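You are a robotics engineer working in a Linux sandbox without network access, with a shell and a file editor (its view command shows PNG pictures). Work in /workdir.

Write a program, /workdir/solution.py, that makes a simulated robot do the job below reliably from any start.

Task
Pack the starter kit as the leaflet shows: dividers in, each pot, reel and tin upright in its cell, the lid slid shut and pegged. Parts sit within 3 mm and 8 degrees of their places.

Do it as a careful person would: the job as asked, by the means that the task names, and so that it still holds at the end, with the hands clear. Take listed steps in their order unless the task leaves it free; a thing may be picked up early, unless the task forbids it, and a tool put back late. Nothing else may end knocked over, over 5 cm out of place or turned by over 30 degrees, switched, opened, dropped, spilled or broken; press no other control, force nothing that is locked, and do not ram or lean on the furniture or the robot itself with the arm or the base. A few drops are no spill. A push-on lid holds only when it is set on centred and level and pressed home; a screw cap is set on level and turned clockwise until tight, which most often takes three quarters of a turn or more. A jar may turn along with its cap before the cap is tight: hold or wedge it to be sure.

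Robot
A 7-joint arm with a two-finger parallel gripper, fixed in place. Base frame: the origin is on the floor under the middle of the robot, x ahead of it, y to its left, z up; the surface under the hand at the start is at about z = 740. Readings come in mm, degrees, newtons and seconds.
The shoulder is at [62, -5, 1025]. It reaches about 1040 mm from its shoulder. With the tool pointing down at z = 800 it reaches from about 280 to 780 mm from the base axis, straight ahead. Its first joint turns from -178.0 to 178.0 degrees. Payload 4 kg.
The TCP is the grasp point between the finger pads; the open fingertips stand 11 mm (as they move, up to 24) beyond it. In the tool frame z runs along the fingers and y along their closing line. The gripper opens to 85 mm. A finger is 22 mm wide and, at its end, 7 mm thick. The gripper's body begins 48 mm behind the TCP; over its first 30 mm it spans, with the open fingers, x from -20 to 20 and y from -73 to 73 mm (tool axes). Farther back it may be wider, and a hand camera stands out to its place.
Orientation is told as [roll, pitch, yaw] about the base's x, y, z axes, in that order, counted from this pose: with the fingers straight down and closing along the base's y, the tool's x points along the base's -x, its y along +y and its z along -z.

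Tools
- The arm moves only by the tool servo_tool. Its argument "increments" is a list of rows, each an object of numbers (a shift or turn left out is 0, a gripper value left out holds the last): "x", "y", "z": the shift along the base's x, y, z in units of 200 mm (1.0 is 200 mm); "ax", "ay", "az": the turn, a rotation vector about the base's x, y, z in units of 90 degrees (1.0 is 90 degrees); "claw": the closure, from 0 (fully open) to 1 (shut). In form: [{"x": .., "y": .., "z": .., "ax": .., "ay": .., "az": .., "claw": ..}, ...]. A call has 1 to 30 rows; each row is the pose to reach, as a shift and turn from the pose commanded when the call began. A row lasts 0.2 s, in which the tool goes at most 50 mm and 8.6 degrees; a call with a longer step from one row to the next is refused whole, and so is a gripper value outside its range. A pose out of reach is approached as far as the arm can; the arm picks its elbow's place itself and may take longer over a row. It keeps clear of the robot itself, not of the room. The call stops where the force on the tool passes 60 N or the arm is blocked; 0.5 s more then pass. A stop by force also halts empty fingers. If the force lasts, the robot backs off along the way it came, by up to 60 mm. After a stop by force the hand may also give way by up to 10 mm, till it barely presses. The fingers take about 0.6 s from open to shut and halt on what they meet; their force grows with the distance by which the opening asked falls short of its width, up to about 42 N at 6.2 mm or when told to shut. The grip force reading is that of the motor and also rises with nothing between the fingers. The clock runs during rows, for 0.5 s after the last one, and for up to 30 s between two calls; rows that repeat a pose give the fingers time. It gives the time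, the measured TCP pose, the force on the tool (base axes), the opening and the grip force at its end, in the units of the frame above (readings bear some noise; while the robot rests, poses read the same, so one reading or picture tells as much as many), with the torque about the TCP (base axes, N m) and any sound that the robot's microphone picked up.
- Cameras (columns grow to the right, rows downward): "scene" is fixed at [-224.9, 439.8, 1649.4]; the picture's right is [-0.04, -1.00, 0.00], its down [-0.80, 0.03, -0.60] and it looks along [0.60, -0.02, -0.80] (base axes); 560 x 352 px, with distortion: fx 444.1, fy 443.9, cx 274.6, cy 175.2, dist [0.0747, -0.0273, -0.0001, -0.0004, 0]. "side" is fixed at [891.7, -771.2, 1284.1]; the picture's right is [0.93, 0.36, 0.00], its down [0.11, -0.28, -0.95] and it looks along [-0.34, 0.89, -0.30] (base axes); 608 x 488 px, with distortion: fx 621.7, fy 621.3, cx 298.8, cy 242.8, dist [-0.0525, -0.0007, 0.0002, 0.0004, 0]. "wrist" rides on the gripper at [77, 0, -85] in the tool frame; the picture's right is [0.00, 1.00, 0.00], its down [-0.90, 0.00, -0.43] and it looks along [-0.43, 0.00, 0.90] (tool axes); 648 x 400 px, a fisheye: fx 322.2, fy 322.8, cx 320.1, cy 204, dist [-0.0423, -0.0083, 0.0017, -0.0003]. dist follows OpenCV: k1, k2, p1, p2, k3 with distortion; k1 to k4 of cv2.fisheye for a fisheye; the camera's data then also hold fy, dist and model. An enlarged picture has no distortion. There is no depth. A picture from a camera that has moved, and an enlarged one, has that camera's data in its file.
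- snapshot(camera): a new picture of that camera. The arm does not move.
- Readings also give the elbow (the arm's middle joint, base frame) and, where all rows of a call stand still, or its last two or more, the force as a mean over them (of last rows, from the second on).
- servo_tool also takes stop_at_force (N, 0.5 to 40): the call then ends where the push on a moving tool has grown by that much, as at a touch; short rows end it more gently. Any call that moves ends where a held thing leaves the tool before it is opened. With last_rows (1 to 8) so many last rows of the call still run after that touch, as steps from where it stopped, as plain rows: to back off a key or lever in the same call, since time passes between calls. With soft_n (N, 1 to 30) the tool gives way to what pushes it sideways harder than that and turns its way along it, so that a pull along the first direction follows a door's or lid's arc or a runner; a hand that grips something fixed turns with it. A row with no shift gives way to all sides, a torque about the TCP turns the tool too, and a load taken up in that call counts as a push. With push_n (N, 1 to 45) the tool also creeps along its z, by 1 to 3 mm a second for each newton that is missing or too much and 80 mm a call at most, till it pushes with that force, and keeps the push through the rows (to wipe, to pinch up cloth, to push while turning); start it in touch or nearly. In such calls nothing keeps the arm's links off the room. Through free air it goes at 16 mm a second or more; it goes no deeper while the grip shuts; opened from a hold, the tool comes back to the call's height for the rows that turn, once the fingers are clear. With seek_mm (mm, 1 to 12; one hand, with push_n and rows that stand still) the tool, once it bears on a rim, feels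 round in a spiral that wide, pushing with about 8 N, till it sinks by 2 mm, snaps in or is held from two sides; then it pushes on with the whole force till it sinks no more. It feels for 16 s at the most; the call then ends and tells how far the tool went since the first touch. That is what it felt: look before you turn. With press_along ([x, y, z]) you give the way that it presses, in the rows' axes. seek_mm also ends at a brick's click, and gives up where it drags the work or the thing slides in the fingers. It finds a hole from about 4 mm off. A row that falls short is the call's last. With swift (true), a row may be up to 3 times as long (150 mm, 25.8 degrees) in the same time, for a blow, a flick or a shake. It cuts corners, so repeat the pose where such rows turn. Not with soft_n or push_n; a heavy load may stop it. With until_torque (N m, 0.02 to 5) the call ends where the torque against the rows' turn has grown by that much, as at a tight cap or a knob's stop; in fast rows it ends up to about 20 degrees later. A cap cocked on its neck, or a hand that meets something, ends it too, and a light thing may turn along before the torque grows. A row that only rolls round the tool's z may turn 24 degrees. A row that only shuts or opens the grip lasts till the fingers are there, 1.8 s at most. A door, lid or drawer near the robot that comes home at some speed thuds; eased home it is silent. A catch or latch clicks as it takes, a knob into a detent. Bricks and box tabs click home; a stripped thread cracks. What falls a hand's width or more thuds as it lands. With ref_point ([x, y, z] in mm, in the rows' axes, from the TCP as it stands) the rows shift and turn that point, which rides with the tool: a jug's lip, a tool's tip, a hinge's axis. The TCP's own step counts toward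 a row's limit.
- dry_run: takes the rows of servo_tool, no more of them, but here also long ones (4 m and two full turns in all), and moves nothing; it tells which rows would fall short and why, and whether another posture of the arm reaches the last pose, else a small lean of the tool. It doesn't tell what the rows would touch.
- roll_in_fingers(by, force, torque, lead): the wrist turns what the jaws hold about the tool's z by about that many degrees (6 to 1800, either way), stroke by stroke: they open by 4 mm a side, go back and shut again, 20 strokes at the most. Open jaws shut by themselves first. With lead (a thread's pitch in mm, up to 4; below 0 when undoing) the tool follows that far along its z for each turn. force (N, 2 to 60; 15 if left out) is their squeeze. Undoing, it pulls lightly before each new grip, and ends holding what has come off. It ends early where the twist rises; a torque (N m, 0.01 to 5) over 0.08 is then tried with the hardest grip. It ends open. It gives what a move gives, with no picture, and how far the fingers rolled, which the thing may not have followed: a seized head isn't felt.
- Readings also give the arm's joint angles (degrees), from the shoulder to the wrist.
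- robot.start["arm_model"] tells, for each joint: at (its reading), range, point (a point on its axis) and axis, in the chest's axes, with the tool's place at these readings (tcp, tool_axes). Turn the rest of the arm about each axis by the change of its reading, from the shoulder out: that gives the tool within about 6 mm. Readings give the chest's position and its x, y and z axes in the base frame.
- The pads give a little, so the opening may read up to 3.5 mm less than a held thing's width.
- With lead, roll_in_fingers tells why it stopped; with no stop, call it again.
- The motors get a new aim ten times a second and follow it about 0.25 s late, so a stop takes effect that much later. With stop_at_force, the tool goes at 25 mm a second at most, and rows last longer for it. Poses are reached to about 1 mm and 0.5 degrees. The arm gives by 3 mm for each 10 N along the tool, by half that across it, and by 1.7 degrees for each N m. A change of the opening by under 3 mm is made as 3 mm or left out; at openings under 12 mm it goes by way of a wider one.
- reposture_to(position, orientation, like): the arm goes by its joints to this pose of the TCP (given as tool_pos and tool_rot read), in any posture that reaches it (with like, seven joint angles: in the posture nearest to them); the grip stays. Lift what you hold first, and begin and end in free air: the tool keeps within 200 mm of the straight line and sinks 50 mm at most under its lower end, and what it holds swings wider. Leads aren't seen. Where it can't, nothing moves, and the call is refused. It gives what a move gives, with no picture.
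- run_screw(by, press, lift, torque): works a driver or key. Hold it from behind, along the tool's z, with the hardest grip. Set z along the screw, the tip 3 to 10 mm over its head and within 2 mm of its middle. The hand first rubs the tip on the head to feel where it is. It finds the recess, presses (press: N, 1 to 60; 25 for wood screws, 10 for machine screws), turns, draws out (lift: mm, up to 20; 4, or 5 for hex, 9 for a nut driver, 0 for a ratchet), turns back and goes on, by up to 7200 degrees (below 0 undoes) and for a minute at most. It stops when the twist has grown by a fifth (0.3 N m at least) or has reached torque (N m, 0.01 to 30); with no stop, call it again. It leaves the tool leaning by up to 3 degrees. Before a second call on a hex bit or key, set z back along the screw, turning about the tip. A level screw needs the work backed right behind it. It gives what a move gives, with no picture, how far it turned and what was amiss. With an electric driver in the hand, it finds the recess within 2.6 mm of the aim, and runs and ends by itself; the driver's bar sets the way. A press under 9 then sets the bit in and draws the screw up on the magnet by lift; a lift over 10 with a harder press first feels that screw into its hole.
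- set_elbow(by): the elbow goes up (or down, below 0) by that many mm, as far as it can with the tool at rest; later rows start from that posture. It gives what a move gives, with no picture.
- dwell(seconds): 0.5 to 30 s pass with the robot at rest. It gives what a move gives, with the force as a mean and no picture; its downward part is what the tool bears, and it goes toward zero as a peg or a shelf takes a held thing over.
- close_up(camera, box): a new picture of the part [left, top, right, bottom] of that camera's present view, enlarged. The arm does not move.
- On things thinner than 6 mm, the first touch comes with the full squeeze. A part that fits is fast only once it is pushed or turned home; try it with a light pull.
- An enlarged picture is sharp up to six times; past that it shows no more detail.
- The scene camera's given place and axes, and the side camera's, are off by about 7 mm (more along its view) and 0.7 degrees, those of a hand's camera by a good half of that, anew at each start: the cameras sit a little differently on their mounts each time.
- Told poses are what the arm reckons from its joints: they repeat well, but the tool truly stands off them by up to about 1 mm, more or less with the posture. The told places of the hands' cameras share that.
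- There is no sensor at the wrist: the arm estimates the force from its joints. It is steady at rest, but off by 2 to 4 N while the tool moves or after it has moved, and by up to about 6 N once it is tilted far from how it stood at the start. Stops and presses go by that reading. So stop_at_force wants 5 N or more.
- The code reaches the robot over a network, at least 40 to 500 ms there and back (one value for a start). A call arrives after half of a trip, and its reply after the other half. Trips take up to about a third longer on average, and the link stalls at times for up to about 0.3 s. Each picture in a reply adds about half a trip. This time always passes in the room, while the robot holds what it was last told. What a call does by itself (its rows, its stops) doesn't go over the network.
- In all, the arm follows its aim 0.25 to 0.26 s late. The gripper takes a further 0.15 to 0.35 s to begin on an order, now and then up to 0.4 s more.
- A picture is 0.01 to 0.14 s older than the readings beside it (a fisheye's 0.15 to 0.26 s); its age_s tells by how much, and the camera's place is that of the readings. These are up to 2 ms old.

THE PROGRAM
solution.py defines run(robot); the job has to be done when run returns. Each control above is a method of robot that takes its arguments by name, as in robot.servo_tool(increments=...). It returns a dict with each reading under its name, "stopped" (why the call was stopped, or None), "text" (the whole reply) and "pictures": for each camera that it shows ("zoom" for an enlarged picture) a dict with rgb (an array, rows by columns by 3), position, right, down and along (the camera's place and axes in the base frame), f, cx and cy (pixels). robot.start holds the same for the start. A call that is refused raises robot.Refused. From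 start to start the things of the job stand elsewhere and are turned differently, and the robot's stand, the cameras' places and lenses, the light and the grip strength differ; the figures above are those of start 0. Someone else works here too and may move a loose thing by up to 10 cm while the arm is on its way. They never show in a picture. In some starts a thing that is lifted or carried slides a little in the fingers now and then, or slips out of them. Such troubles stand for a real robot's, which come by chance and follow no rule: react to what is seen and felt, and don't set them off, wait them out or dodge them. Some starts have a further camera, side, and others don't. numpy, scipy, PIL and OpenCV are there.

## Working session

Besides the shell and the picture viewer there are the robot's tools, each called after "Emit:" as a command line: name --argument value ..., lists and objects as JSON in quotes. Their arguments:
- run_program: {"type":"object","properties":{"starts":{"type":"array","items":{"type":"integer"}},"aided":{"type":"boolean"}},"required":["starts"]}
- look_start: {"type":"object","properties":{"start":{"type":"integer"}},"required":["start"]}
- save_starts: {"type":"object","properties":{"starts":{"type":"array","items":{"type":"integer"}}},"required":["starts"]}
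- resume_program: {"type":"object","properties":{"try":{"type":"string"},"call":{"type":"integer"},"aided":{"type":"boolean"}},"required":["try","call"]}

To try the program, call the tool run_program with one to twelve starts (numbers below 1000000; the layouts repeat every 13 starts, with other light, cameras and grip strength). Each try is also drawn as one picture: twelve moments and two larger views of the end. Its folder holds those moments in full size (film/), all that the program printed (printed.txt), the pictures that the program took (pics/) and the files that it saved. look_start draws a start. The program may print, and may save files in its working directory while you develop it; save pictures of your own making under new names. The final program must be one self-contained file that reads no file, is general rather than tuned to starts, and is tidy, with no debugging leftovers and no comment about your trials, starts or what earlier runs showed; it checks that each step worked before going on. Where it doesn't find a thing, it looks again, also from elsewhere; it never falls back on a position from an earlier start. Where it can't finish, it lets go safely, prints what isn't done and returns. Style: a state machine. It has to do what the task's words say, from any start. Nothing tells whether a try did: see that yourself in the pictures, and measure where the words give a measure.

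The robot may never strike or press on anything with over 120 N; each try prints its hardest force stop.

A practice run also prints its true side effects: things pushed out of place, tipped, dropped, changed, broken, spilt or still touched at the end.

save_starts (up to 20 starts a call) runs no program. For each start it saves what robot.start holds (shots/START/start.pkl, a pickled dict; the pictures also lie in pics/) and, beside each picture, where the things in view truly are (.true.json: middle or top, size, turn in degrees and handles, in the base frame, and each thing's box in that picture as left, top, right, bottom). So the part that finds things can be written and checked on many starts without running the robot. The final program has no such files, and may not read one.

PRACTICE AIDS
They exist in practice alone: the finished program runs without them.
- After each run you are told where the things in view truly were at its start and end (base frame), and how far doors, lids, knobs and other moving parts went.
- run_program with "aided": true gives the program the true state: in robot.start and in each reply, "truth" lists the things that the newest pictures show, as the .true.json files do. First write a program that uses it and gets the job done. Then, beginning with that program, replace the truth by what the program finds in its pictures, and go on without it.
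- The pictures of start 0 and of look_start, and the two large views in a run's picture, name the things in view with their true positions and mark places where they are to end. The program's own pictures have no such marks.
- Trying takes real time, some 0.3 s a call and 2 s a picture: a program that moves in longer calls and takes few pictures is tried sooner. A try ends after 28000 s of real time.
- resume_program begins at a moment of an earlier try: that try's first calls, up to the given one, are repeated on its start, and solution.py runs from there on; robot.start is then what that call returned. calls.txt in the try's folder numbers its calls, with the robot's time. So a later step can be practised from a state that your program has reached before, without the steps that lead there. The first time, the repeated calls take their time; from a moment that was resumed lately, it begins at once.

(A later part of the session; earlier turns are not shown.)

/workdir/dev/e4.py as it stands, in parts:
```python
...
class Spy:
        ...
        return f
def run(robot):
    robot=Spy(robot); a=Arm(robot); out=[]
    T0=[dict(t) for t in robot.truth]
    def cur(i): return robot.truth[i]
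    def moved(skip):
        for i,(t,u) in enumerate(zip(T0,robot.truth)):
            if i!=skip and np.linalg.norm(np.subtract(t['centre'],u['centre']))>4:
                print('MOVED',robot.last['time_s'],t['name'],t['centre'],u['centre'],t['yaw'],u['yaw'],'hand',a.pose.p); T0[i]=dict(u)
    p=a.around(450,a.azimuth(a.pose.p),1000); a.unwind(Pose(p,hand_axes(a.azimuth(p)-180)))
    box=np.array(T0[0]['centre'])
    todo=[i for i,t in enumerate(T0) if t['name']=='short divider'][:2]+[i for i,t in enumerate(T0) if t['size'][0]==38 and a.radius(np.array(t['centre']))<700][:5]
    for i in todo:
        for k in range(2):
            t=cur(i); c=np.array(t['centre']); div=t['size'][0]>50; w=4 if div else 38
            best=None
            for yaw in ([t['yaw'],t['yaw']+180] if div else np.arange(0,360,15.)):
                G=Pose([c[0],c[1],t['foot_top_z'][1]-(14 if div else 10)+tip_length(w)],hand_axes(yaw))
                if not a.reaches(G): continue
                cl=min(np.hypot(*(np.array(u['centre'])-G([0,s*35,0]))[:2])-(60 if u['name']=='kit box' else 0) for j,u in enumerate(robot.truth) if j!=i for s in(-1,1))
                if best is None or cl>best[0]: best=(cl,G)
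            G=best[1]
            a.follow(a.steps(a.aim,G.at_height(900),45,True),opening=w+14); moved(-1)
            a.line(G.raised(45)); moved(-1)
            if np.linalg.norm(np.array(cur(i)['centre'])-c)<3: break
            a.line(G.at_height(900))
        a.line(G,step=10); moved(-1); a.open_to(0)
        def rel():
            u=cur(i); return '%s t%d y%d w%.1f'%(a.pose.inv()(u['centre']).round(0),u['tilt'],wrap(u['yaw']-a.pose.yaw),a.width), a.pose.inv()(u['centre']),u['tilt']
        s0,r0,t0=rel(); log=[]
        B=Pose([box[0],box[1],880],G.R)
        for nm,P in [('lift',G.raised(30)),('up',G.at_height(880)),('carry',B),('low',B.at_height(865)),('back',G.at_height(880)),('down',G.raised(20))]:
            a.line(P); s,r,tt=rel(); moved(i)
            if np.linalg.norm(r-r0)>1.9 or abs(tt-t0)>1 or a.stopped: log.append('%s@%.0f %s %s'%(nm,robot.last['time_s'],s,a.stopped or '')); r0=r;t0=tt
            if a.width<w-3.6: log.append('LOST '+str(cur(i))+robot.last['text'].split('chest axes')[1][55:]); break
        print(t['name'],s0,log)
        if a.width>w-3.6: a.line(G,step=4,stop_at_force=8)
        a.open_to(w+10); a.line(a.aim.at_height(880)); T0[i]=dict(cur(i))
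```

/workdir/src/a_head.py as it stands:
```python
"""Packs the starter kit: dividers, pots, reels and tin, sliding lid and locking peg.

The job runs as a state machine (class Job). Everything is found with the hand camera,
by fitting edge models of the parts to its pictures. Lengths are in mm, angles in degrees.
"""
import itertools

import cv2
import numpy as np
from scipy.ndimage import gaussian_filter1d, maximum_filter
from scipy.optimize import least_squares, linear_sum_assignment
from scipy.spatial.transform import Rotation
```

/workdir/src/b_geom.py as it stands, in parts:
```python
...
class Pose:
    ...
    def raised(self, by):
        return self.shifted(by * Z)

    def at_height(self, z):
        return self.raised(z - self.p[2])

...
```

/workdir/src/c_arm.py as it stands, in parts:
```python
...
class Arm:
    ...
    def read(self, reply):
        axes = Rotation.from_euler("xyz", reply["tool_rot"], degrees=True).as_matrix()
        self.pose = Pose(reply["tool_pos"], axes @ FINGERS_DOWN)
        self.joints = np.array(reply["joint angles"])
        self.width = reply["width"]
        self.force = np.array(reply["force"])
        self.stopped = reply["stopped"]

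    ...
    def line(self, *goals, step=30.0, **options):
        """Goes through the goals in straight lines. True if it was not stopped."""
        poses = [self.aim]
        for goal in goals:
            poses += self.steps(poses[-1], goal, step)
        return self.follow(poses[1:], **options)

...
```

```bash
cd /workdir; for d in $(ls -d runs/* | tail -8); do echo $d; grep -v '\[\]$' $d/printed.txt; done
```

```text
runs/007_start0
MOVED 22.9 divider rack [551.0, 255.0, 746.0] [410.0, 325.0, 751.0] -54.0 -45.0 hand [492.4 476.  880. ]
MOVED 26.9 peg block [410.0, 325.0, 751.0] [551.0, 255.0, 746.0] -45.0 -54.0 hand [506.8 222.8 879.7]
MOVED 51.0 divider rack [551.0, 255.0, 746.0] [410.0, 325.0, 751.0] -54.0 -45.0 hand [492.  475.9 880.2]
MOVED 54.8 peg block [410.0, 325.0, 751.0] [551.0, 255.0, 746.0] -45.0 -54.0 hand [535.6 243.7 880.7]
MOVED 65.2 divider rack [551.0, 255.0, 746.0] [694.0, 675.0, 873.0] -54.0 -50.0 hand [436.  582.1 900. ]
MOVED 68.9 red bead pot [437.0, 582.0, 760.0] [489.0, 634.0, 760.0] -34.0 -29.0 hand [435.7 582.7 793.1]
MOVED 68.9 starter kit leaflet [694.0, 675.0, 873.0] [410.0, 325.0, 751.0] -50.0 -45.0 hand [435.7 582.7 793.1]
MOVED 72.1 peg block [410.0, 325.0, 751.0] [694.0, 675.0, 873.0] -45.0 -50.0 hand [436.3 582.3 823.6]
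red bead pot [-18. -72.  33.] t0 y31 w0.0 ['lift@72 [-18. -72.  63.] t0 y31 w0.0 ', "LOST {'name': 'red bead pot', 'centre': [489.0, 634.0, 760.0], 'size': [38.0, 38.0, 40.0], 'yaw': -29.0, 'tilt': 0, 'foot_top_z': [740.0, 780.0]}"]
MOVED 77.7 starter kit leaflet [694.0, 675.0, 873.0] [410.0, 325.0, 751.0] -50.0 -45.0 hand [193.1 477.3 900.7]
yellow bead pot [ 1. -0. 34.] t0 y-45 w37.2 ['carry@89 [ 2. -1. 37.] t0 y-44 w37.2 ']
runs/007_start11
MOVED 10.1 peg block [445.0, 219.0, 751.0] [619.0, 99.0, 746.0] -45.0 -40.0 hand [584.4  57.8 900.1]
MOVED 20.5 divider rack [619.0, 99.0, 746.0] [445.0, 219.0, 751.0] -40.0 -45.0 hand [494.8 374.3 880. ]
MOVED 24.5 peg block [445.0, 219.0, 751.0] [619.0, 99.0, 746.0] -45.0 -40.0 hand [584.5  57.5 880.6]
MOVED 42.9 divider rack [619.0, 99.0, 746.0] [445.0, 219.0, 751.0] -40.0 -45.0 hand [494.6 374.7 879.9]
MOVED 46.9 peg block [445.0, 219.0, 751.0] [618.0, 99.0, 746.0] -45.0 -40.0 hand [606.8  85.  879.6]
MOVED 56.2 divider rack [618.0, 99.0, 746.0] [445.0, 219.0, 751.0] -40.0 -45.0 hand [356.4 295.6 900.6]
MOVED 107.1 green bead pot [212.0, 505.0, 760.0] [156.0, 525.0, 760.0] -115.0 -116.0 hand [212.8 505.1 838.1]
runs/007_start13
MOVED 12.3 peg block [410.0, 325.0, 751.0] [551.0, 255.0, 746.0] -45.0 -54.0 hand [507.1 222.8 900.5]
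MOVED 23.1 divider rack [551.0, 255.0, 746.0] [410.0, 325.0, 751.0] -54.0 -45.0 hand [493.  475.8 879.8]
MOVED 26.9 peg block [410.0, 325.0, 751.0] [550.0, 254.0, 746.0] -45.0 -54.0 hand [507.  222.8 880.3]
MOVED 45.7 divider rack [550.0, 254.0, 746.0] [410.0, 325.0, 751.0] -54.0 -45.0 hand [492.8 476.1 880.2]
short divider [ 0. -0. 24.] t0 y-179 w4.1 ['carry@46 [-6. 65. 98.] t81 y-115 w0.0 stopped in row 10: the held thing left the tool; the commanded pose is now the measured one', "LOST {'name': 'short divider', 'centre': [549.0, 509.0, 782.0], 'size': [103.0, 4.0, 28.0], 'yaw': 10.0, 'tilt': 81, 'foot_top_z': [750.0, 814.0]}topped in row 10: the held thing left the tool; the commanded pose is now the measured one"]
MOVED 54.2 peg block [410.0, 325.0, 751.0] [694.0, 675.0, 873.0] -45.0 -50.0 hand [436.8 581.8 900.4]
MOVED 57.6 starter kit leaflet [694.0, 675.0, 873.0] [410.0, 325.0, 751.0] -50.0 -45.0 hand [437.2 581.9 793.3]
MOVED 60.6 peg block [410.0, 325.0, 751.0] [694.0, 675.0, 873.0] -45.0 -50.0 hand [436.8 582.  823.9]
MOVED 64.0 starter kit leaflet [694.0, 675.0, 873.0] [410.0, 325.0, 751.0] -50.0 -45.0 hand [492.6 475.8 880.5]
MOVED 67.2 peg block [410.0, 325.0, 751.0] [694.0, 675.0, 873.0] -45.0 -50.0 hand [436.6 581.7 879.6]
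MOVED 76.5 starter kit leaflet [694.0, 675.0, 873.0] [410.0, 325.0, 751.0] -50.0 -45.0 hand [194.1 476.3 899.7]
pink bead pot [-1. -1. 33.] t0 y-20 w37.7 ['back@143 [ 0. -1. 36.] t0 y-25 w37.2 ']
white thread reel [ 0.  0. 33.] t0 y97 w37.2 ['back@174 [-0. -1. 36.] t0 y98 w37.2 ']
runs/007_start2
MOVED 10.3 peg block [481.0, 325.0, 751.0] [670.0, 184.0, 746.0] -45.0 -48.0 hand [630.4 147.7 899.3]
MOVED 21.4 divider rack [670.0, 184.0, 746.0] [481.0, 325.0, 751.0] -48.0 -45.0 hand [503.7 471.6 879.7]
MOVED 25.9 peg block [481.0, 325.0, 751.0] [670.0, 184.0, 746.0] -45.0 -48.0 hand [629.7 147.7 880.1]
MOVED 45.1 divider rack [670.0, 184.0, 746.0] [481.0, 325.0, 751.0] -48.0 -45.0 hand [503.9 471.8 879.9]
MOVED 49.6 peg block [481.0, 325.0, 751.0] [671.0, 184.0, 746.0] -45.0 -48.0 hand [657.1 171.7 879.8]
MOVED 62.2 divider rack [671.0, 184.0, 746.0] [481.0, 325.0, 751.0] -48.0 -45.0 hand [298.5 468.6 898.9]
white thread reel [ 0.  1. 33.] t0 y-39 w37.6 ['back@166 [-41. -16. 100.] t0 y-43 w0.0 stopped in row 4: the held thing left the tool; the commanded pose is now the measured one', "LOST {'name': 'white thread reel', 'centre': [479.0, 484.0, 768.0], 'size': [38.0, 38.0, 40.0], 'yaw': 136.0, 'tilt': 0, 'foot_top_z': [748.0, 788.0]}topped in row 4: the held thing left the tool; the commanded pose is now the measured one"]
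runs/007_start3
MOVED 11.1 peg block [410.0, 184.0, 751.0] [534.0, 95.0, 746.0] -45.0 -73.0 hand [481.7  79.2 900.2]
MOVED 20.9 divider rack [534.0, 95.0, 746.0] [410.0, 184.0, 751.0] -73.0 -45.0 hand [436.5 300.3 880.1]
MOVED 24.3 peg block [410.0, 184.0, 751.0] [534.0, 95.0, 746.0] -45.0 -73.0 hand [482.2  79.1 880.4]
MOVED 41.9 divider rack [534.0, 95.0, 746.0] [410.0, 184.0, 751.0] -73.0 -45.0 hand [436.4 299.3 880.1]
MOVED 45.3 peg block [410.0, 184.0, 751.0] [534.0, 95.0, 746.0] -45.0 -73.0 hand [516.2  88.2 880. ]
MOVED 55.4 divider rack [534.0, 95.0, 746.0] [410.0, 184.0, 751.0] -73.0 -45.0 hand [141.4 394.7 900.5]
MOVED 84.4 peg block [410.0, 184.0, 751.0] [754.0, 470.0, 873.0] -45.0 -41.0 hand [598.1 384.4 899.4]
MOVED 94.3 starter kit leaflet [754.0, 470.0, 873.0] [410.0, 184.0, 751.0] -41.0 -45.0 hand [436.5 299.4 880. ]
MOVED 97.7 peg block [410.0, 184.0, 751.0] [754.0, 470.0, 873.0] -45.0 -41.0 hand [597.1 384.6 880.2]
MOVED 119.9 starter kit leaflet [754.0, 470.0, 873.0] [410.0, 184.0, 751.0] -41.0 -45.0 hand [436.4 299.  879.5]
runs/007_start5
MOVED 13.4 peg block [445.0, 219.0, 751.0] [631.0, 100.0, 746.0] -45.0 -27.0 hand [606.3  52.1 899.4]
MOVED 25.3 divider rack [631.0, 100.0, 746.0] [445.0, 219.0, 751.0] -27.0 -45.0 hand [462.6 376.  880. ]
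MOVED 30.0 peg block [445.0, 219.0, 751.0] [631.0, 100.0, 746.0] -45.0 -27.0 hand [606.1  51.5 879.6]
MOVED 51.3 divider rack [631.0, 100.0, 746.0] [445.0, 219.0, 751.0] -27.0 -45.0 hand [463.3 376.3 880.5]
MOVED 56.2 peg block [445.0, 219.0, 751.0] [631.0, 100.0, 746.0] -45.0 -27.0 hand [623.5  83.5 879.9]
MOVED 68.2 divider rack [631.0, 100.0, 746.0] [445.0, 219.0, 751.0] -27.0 -45.0 hand [353.7 316.7 899.9]
MOVED 151.1 peg block [445.0, 219.0, 751.0] [744.0, 545.0, 873.0] -45.0 -45.0 hand [527.2 486.8 901.3]
MOVED 163.3 starter kit leaflet [744.0, 545.0, 873.0] [445.0, 219.0, 751.0] -45.0 -45.0 hand [462.8 375.8 879.7]
MOVED 166.6 peg block [445.0, 219.0, 751.0] [744.0, 545.0, 873.0] -45.0 -45.0 hand [527.  486.5 879.5]
purple bead pot [-0.  0. 33.] t0 y118 w37.2 ['up@161 [ 1.  0. 37.] t0 y117 w37.2 ']
MOVED 178.9 starter kit leaflet [744.0, 545.0, 873.0] [445.0, 219.0, 751.0] -45.0 -45.0 hand [227.1 445.  899.8]
runs/007_start6
MOVED 12.1 peg block [410.0, 255.0, 751.0] [616.0, 137.0, 746.0] -45.0 -42.0 hand [580.4  96.9 900.4]
MOVED 23.3 divider rack [616.0, 137.0, 746.0] [410.0, 255.0, 751.0] -42.0 -45.0 hand [461.7 364.9 879.3]
MOVED 27.4 peg block [410.0, 255.0, 751.0] [616.0, 136.0, 746.0] -45.0 -42.0 hand [579.8  96.6 880.4]
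MOVED 47.1 divider rack [616.0, 136.0, 746.0] [410.0, 255.0, 751.0] -42.0 -45.0 hand [461.8 365.  880. ]
MOVED 51.2 peg block [410.0, 255.0, 751.0] [615.0, 136.0, 746.0] -45.0 -42.0 hand [604.3 122.8 879.6]
MOVED 64.5 divider rack [615.0, 136.0, 746.0] [643.0, 634.0, 873.0] -42.0 -39.0 hand [283.  652.3 899.4]
MOVED 76.5 starter kit leaflet [643.0, 634.0, 873.0] [410.0, 255.0, 751.0] -39.0 -45.0 hand [461.7 365.1 880.5]
MOVED 81.0 peg block [410.0, 255.0, 751.0] [643.0, 634.0, 873.0] -45.0 -39.0 hand [283.  651.8 879.6]
MOVED 101.5 starter kit leaflet [643.0, 634.0, 873.0] [410.0, 255.0, 751.0] -39.0 -45.0 hand [462.1 364.6 880. ]
MOVED 105.7 peg block [410.0, 255.0, 751.0] [643.0, 634.0, 873.0] -45.0 -39.0 hand [344.3 605.7 879.9]
MOVED 114.8 starter kit leaflet [643.0, 634.0, 873.0] [410.0, 255.0, 751.0] -39.0 -45.0 hand [240.1 420.7 899.8]
green bead pot [-1.  1. 33.] t0 y81 w37.2 ['lift@122 [ 1. 13. 63.] t0 y79 w13.1 stopped in row 2: the held thing left the tool; the commanded pose is now the measured one', "LOST {'name': 'green bead pot', 'centre': [229.0, 413.0, 760.0], 'size': [38.0, 38.0, 40.0], 'yaw': 19.0, 'tilt': 0, 'foot_top_z': [740.0, 780.0]}topped in row 2: the held thing left the tool; the commanded pose is now the measured one"]
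MOVED 164.7 peg block [410.0, 255.0, 751.0] [643.0, 634.0, 873.0] -45.0 -39.0 hand [596.3 389.3 900.3]
MOVED 168.4 starter kit leaflet [643.0, 634.0, 873.0] [410.0, 255.0, 751.0] -39.0 -45.0 hand [596.2 389.5 792.9]
MOVED 173.2 peg block [410.0, 255.0, 751.0] [643.0, 634.0, 873.0] -45.0 -39.0 hand [595.9 389.  879.7]
MOVED 175.4 starter kit leaflet [643.0, 634.0, 873.0] [410.0, 255.0, 751.0] -39.0 -45.0 hand [461.7 364.5 880.2]
MOVED 178.7 peg block [410.0, 255.0, 751.0] [643.0, 634.0, 873.0] -45.0 -39.0 hand [595.6 389.1 879.5]
MOVED 180.6 starter kit leaflet [643.0, 634.0, 873.0] [410.0, 255.0, 751.0] -39.0 -45.0 hand [596.1 389.3 812.5]
runs/007_start7
MOVED 10.5 peg block [375.0, 219.0, 751.0] [592.0, 73.0, 746.0] -45.0 -47.0 hand [553.   36.9 899.5]
MOVED 21.8 divider rack [592.0, 73.0, 746.0] [375.0, 219.0, 751.0] -47.0 -45.0 hand [416.1 370.5 879.9]
MOVED 26.4 peg block [375.0, 219.0, 751.0] [592.0, 74.0, 746.0] -45.0 -47.0 hand [553.2  36.3 880. ]
short divider [-0.  1. 25.] t0 y0 w4.0 ['up@42 [  0.  -0. 120.] t0 y0 w0.0 stopped in row 5: the held thing left the tool; the commanded pose is now the measured one', "LOST {'name': 'short divider', 'centre': [579.0, 61.0, 759.0], 'size': [103.0, 4.0, 28.0], 'yaw': -46.0, 'tilt': 0, 'foot_top_z': [745.0, 773.0]}topped in row 5: the held thing left the tool; the commanded pose is now the measured one"]
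MOVED 52.6 divider rack [592.0, 74.0, 746.0] [375.0, 219.0, 751.0] -47.0 -45.0 hand [284.  309.6 899.8]
yellow bead pot [-1. -0. 33.] t0 y55 w37.5 ['up@88 [ -0. -28. 121.] t0 y56 w26.4 stopped in row 4: the held thing left the tool; the commanded pose is now the measured one', "LOST {'name': 'yellow bead pot', 'centre': [137.0, 669.0, 760.0], 'size': [38.0, 38.0, 40.0], 'yaw': 11.0, 'tilt': 0, 'foot_top_z': [740.0, 780.0]}topped in row 4: the held thing left the tool; the commanded pose is now the measured one"]
green bead pot [ 0. -1. 34.] t0 y-67 w37.5 ['down@110 [ 1. -1. 55.] t0 y-64 w20.1 stopped in row 5: the held thing left the tool; the commanded pose is now the measured one', "LOST {'name': 'green bead pot', 'centre': [161.0, 591.0, 760.0], 'size': [38.0, 38.0, 40.0], 'yaw': -140.0, 'tilt': 0, 'foot_top_z': [740.0, 780.0]}topped in row 5: the held thing left the tool; the commanded pose is now the measured one"]
MOVED 123.0 peg block [375.0, 219.0, 751.0] [642.0, 580.0, 873.0] -45.0 -59.0 hand [327.1 526.9 899.9]
MOVED 124.7 pink bead pot [327.0, 527.0, 760.0] [370.0, 580.0, 760.0] -132.0 -127.0 hand [327.3 527.  837.4]
MOVED 129.7 pink bead pot [370.0, 580.0, 760.0] [373.0, 584.0, 760.0] -127.0 -127.0 hand [372.5 584.3 899.5]
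MOVED 140.4 starter kit leaflet [642.0, 580.0, 873.0] [375.0, 219.0, 751.0] -59.0 -45.0 hand [416.  370.1 880.7]
MOVED 144.2 peg block [375.0, 219.0, 751.0] [642.0, 580.0, 873.0] -45.0 -59.0 hand [372.9 583.8 879.5]
MOVED 153.2 starter kit leaflet [642.0, 580.0, 873.0] [375.0, 219.0, 751.0] -59.0 -45.0 hand [255.9 493.5 900.5]
```

```bash
cd /workdir; python3 - <<'EOF'
s=open('dev/e4.py').read()
s=s.replace("(14 if div else 10)","(18.5 if div else 30)").replace("def moved(skip):\n","def moved(skip):\n        return\n")
s=s.replace("def run(robot):","LOG=open('log.txt','w')\ndef print(*a): LOG.write(' '.join(map(str,a))+'\\n'); LOG.flush()\ndef run(robot):")
s=s.replace("str(cur(i))+robot.last['text'].split('chest axes')[1][55:]","str([cur(i)[k] for k in ('centre','yaw','tilt')])").replace("a.stopped or ''","(a.stopped or '')[:16]")
s=s.replace("a.line(G.raised(45))","a.line(G.raised(35 if div else 42))").replace("G.at_height(880)","G.at_height(870)").replace("box[1],880]","box[1],870]").replace("B.at_height(865)","B.at_height(858)")
open('dev/e5.py','w').write(s)
EOF
cat src/a_head.py src/b_geom.py src/c_arm.py dev/e5.py > solution.py
```

```text
(no output)
```

Emit:
run_program --starts '[2,6,7,13]' --aided true

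```text
start 2: the program ran to its end; ended at 195 s after 95 calls; force stops 0; side effects: none; picture: runs/008_start2/film.png
truly, at the start (base frame, mm): kit box middle [504.0, 472.0, 771.0], turned -52.0 degrees; long divider middle [711.0, 220.0, 759.0], turned -48.0 degrees; short divider middle [630.0, 148.0, 759.0], turned -48.0 degrees; short divider middle [657.0, 172.0, 759.0], turned -48.0 degrees; short divider middle [684.0, 196.0, 759.0], turned -48.0 degrees; red bead pot middle [446.0, 715.0, 760.0], turned 54.0 degrees; yellow bead pot middle [299.0, 469.0, 760.0], turned -113.0 degrees; green bead pot middle [512.0, 682.0, 760.0], turned 170.0 degrees; purple bead pot middle [369.0, 406.0, 760.0], turned 104.0 degrees; pink bead pot middle [206.0, 655.0, 760.0], turned -150.0 degrees; white thread reel middle [253.0, 577.0, 760.0], turned 140.0 degrees; blue thread reel middle [311.0, 758.0, 760.0], turned -70.0 degrees; clasp tin middle [314.0, 607.0, 759.0], turned 30.0 degrees; sliding lid middle [799.0, 337.0, 752.0], turned 137.0 degrees; locking peg middle [568.0, 328.0, 756.0], turned -136.0 degrees; peg block middle [481.0, 325.0, 751.0], turned -45.0 degrees
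truly, at the end (base frame, mm): kit box middle [504.0, 472.0, 771.0], turned -52.0 degrees; long divider middle [710.0, 220.0, 759.0], turned -48.0 degrees; short divider middle [630.0, 148.0, 759.0], turned -48.0 degrees; short divider middle [657.0, 172.0, 759.0], turned -48.0 degrees; short divider middle [683.0, 196.0, 759.0], turned -48.0 degrees; red bead pot middle [446.0, 715.0, 760.0], turned 54.0 degrees; yellow bead pot middle [298.0, 469.0, 760.0], turned -113.0 degrees; green bead pot middle [512.0, 682.0, 760.0], turned 170.0 degrees; purple bead pot middle [370.0, 407.0, 760.0], turned 99.0 degrees; pink bead pot middle [205.0, 655.0, 760.0], turned -150.0 degrees; white thread reel middle [254.0, 578.0, 760.0], turned 140.0 degrees; blue thread reel middle [311.0, 758.0, 760.0], turned -70.0 degrees; clasp tin middle [313.0, 607.0, 759.0], turned 30.0 degrees; sliding lid middle [799.0, 337.0, 752.0], turned 137.0 degrees; locking peg middle [568.0, 328.0, 756.0], turned -136.0 degrees; peg block middle [481.0, 325.0, 751.0], turned -45.0 degrees

start 6: the program crashed; ended at 71 s after 30 calls; force stops 0; side effects: none; picture: runs/008_start6/film.png
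truly, at the start (base frame, mm): kit box middle [462.0, 365.0, 771.0], turned 129.0 degrees; long divider middle [653.0, 177.0, 759.0], turned -42.0 degrees; short divider middle [580.0, 97.0, 759.0], turned -42.0 degrees; short divider middle [604.0, 123.0, 759.0], turned -42.0 degrees; short divider middle [628.0, 150.0, 759.0], turned -42.0 degrees; red bead pot middle [283.0, 652.0, 760.0], turned -124.0 degrees; yellow bead pot middle [345.0, 606.0, 760.0], turned 116.0 degrees; green bead pot middle [240.0, 421.0, 760.0], turned 21.0 degrees; purple bead pot middle [247.0, 548.0, 760.0], turned 87.0 degrees; pink bead pot middle [596.0, 389.0, 760.0], turned 63.0 degrees; white thread reel middle [166.0, 659.0, 760.0], turned 31.0 degrees; blue thread reel middle [307.0, 326.0, 760.0], turned 159.0 degrees; clasp tin middle [195.0, 489.0, 759.0], turned 86.0 degrees; sliding lid middle [770.0, 227.0, 752.0], turned -50.0 degrees; locking peg middle [397.0, 528.0, 756.0], turned 80.0 degrees; peg block middle [410.0, 255.0, 751.0], turned -45.0 degrees
truly, at the end (base frame, mm): kit box middle [462.0, 365.0, 771.0], turned 129.0 degrees; long divider middle [652.0, 176.0, 759.0], turned -42.0 degrees; short divider middle [579.0, 95.0, 759.0], turned -42.0 degrees; short divider middle [603.0, 123.0, 759.0], turned -42.0 degrees; short divider middle [628.0, 149.0, 759.0], turned -42.0 degrees; red bead pot middle [365.0, 695.0, 760.0], turned -124.0 degrees; yellow bead pot middle [345.0, 606.0, 760.0], turned 116.0 degrees; green bead pot middle [240.0, 421.0, 760.0], turned 21.0 degrees; purple bead pot middle [247.0, 548.0, 760.0], turned 87.0 degrees; pink bead pot middle [596.0, 389.0, 760.0], turned 63.0 degrees; white thread reel middle [166.0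, 659.0, 760.0], turned 31.0 degrees; blue thread reel middle [307.0, 326.0, 760.0], turned 159.0 degrees; clasp tin middle [195.0, 489.0, 759.0], turned 86.0 degrees; sliding lid middle [770.0, 227.0, 752.0], turned -50.0 degrees; locking peg middle [397.0, 528.0, 756.0], turned 80.0 degrees; starter kit leaflet middle [643.0, 634.0, 873.0], turned -39.0 degrees
Traceback (most recent call last):
  File "solution.py", line 261, in run
    G=best[1]
      ~~~~^^^
TypeError: 'NoneType' object is not subscriptable

start 7: the program ran to its end; ended at 183 s after 89 calls; force stops 0; side effects: none; picture: runs/008_start7/film.png
truly, at the start (base frame, mm): kit box middle [416.0, 370.0, 771.0], turned -45.0 degrees; long divider middle [632.0, 110.0, 759.0], turned -47.0 degrees; short divider middle [553.0, 37.0, 759.0], turned -47.0 degrees; short divider middle [579.0, 61.0, 759.0], turned -47.0 degrees; short divider middle [605.0, 86.0, 759.0], turned -47.0 degrees; red bead pot middle [284.0, 310.0, 760.0], turned 7.0 degrees; yellow bead pot middle [117.0, 648.0, 760.0], turned 10.0 degrees; green bead pot middle [160.0, 592.0, 760.0], turned -143.0 degrees; purple bead pot middle [266.0, 747.0, 760.0], turned -42.0 degrees; pink bead pot middle [327.0, 527.0, 760.0], turned -132.0 degrees; white thread reel middle [256.0, 493.0, 760.0], turned -98.0 degrees; blue thread reel middle [437.0, 518.0, 760.0], turned -11.0 degrees; clasp tin middle [207.0, 383.0, 759.0], turned -115.0 degrees; sliding lid middle [854.0, 237.0, 752.0], turned 98.0 degrees; locking peg middle [502.0, 175.0, 756.0], turned 75.0 degrees; peg block middle [375.0, 219.0, 751.0], turned -45.0 degrees
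truly, at the end (base frame, mm): kit box middle [415.0, 370.0, 771.0], turned -46.0 degrees; long divider middle [632.0, 110.0, 759.0], turned -47.0 degrees; short divider middle [553.0, 36.0, 759.0], turned -47.0 degrees; short divider middle [579.0, 61.0, 759.0], turned -47.0 degrees; short divider middle [605.0, 85.0, 759.0], turned -47.0 degrees; red bead pot middle [277.0, 315.0, 760.0], turned 5.0 degrees; yellow bead pot middle [117.0, 650.0, 760.0], turned 10.0 degrees; green bead pot middle [161.0, 592.0, 760.0], turned -143.0 degrees; purple bead pot middle [266.0, 747.0, 760.0], turned -42.0 degrees; pink bead pot middle [326.0, 526.0, 760.0], turned -134.0 degrees; white thread reel middle [257.0, 493.0, 760.0], turned -98.0 degrees; blue thread reel middle [437.0, 518.0, 760.0], turned -11.0 degrees; clasp tin middle [207.0, 383.0, 759.0], turned -115.0 degrees; sliding lid middle [854.0, 237.0, 752.0], turned 98.0 degrees; locking peg middle [502.0, 175.0, 756.0], turned 75.0 degrees; peg block middle [375.0, 219.0, 751.0], turned -45.0 degrees

start 13: the program ran to its end; ended at 192 s after 93 calls; force stops 0; side effects: none; picture: runs/008_start13/film.png
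truly, at the start (base frame, mm): kit box middle [493.0, 476.0, 771.0], turned 50.0 degrees; long divider middle [594.0, 287.0, 759.0], turned -54.0 degrees; short divider middle [507.0, 223.0, 759.0], turned -54.0 degrees; short divider middle [536.0, 244.0, 759.0], turned -54.0 degrees; short divider middle [565.0, 265.0, 759.0], turned -54.0 degrees; red bead pot middle [437.0, 582.0, 760.0], turned -34.0 degrees; yellow bead pot middle [194.0, 477.0, 760.0], turned -61.0 degrees; green bead pot middle [260.0, 786.0, 760.0], turned -126.0 degrees; purple bead pot middle [348.0, 519.0, 760.0], turned 90.0 degrees; pink bead pot middle [209.0, 629.0, 760.0], turned -156.0 degrees; white thread reel middle [279.0, 449.0, 760.0], turned 38.0 degrees; blue thread reel middle [311.0, 610.0, 760.0], turned -22.0 degrees; clasp tin middle [254.0, 692.0, 759.0], turned -173.0 degrees; sliding lid middle [745.0, 323.0, 752.0], turned -46.0 degrees; locking peg middle [308.0, 411.0, 756.0], turned -111.0 degrees; peg block middle [410.0, 325.0, 751.0], turned -45.0 degrees
truly, at the end (base frame, mm): kit box middle [493.0, 476.0, 771.0], turned 50.0 degrees; long divider middle [594.0, 286.0, 759.0], turned -54.0 degrees; short divider middle [507.0, 222.0, 759.0], turned -54.0 degrees; short divider middle [536.0, 244.0, 759.0], turned -54.0 degrees; short divider middle [565.0, 265.0, 759.0], turned -54.0 degrees; red bead pot middle [437.0, 582.0, 760.0], turned -34.0 degrees; yellow bead pot middle [194.0, 477.0, 760.0], turned -61.0 degrees; green bead pot middle [260.0, 786.0, 760.0], turned -126.0 degrees; purple bead pot middle [348.0, 518.0, 760.0], turned 90.0 degrees; pink bead pot middle [211.0, 629.0, 760.0], turned -157.0 degrees; white thread reel middle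 [279.0, 450.0, 760.0], turned 39.0 degrees; blue thread reel middle [311.0, 610.0, 760.0], turned -22.0 degrees; clasp tin middle [254.0, 692.0, 759.0], turned -173.0 degrees; sliding lid middle [745.0, 323.0, 752.0], turned -46.0 degrees; locking peg middle [308.0, 411.0, 756.0], turned -111.0 degrees; peg block middle [410.0, 325.0, 751.0], turned -45.0 degrees
```

```bash
cd /workdir; for d in $(ls -d runs/* | tail -4); do echo $d; grep -v '\[\]$' $d/log.txt; done
```

```text
runs/008_start13
white thread reel [-0. -0. 13.] t0 y98 w37.2 ['back@185 [-1.  0. 18.] t0 y98 w37.2 ']
runs/008_start2
runs/008_start6
runs/008_start7
red bead pot [-0. -0. 13.] t0 y171 w37.2 ['lift@71 [ 5.  6. 44.] t0 y169 w0.0 stopped in row 2', 'LOST [[277.0, 315.0, 760.0], 5.0, 0]']
```

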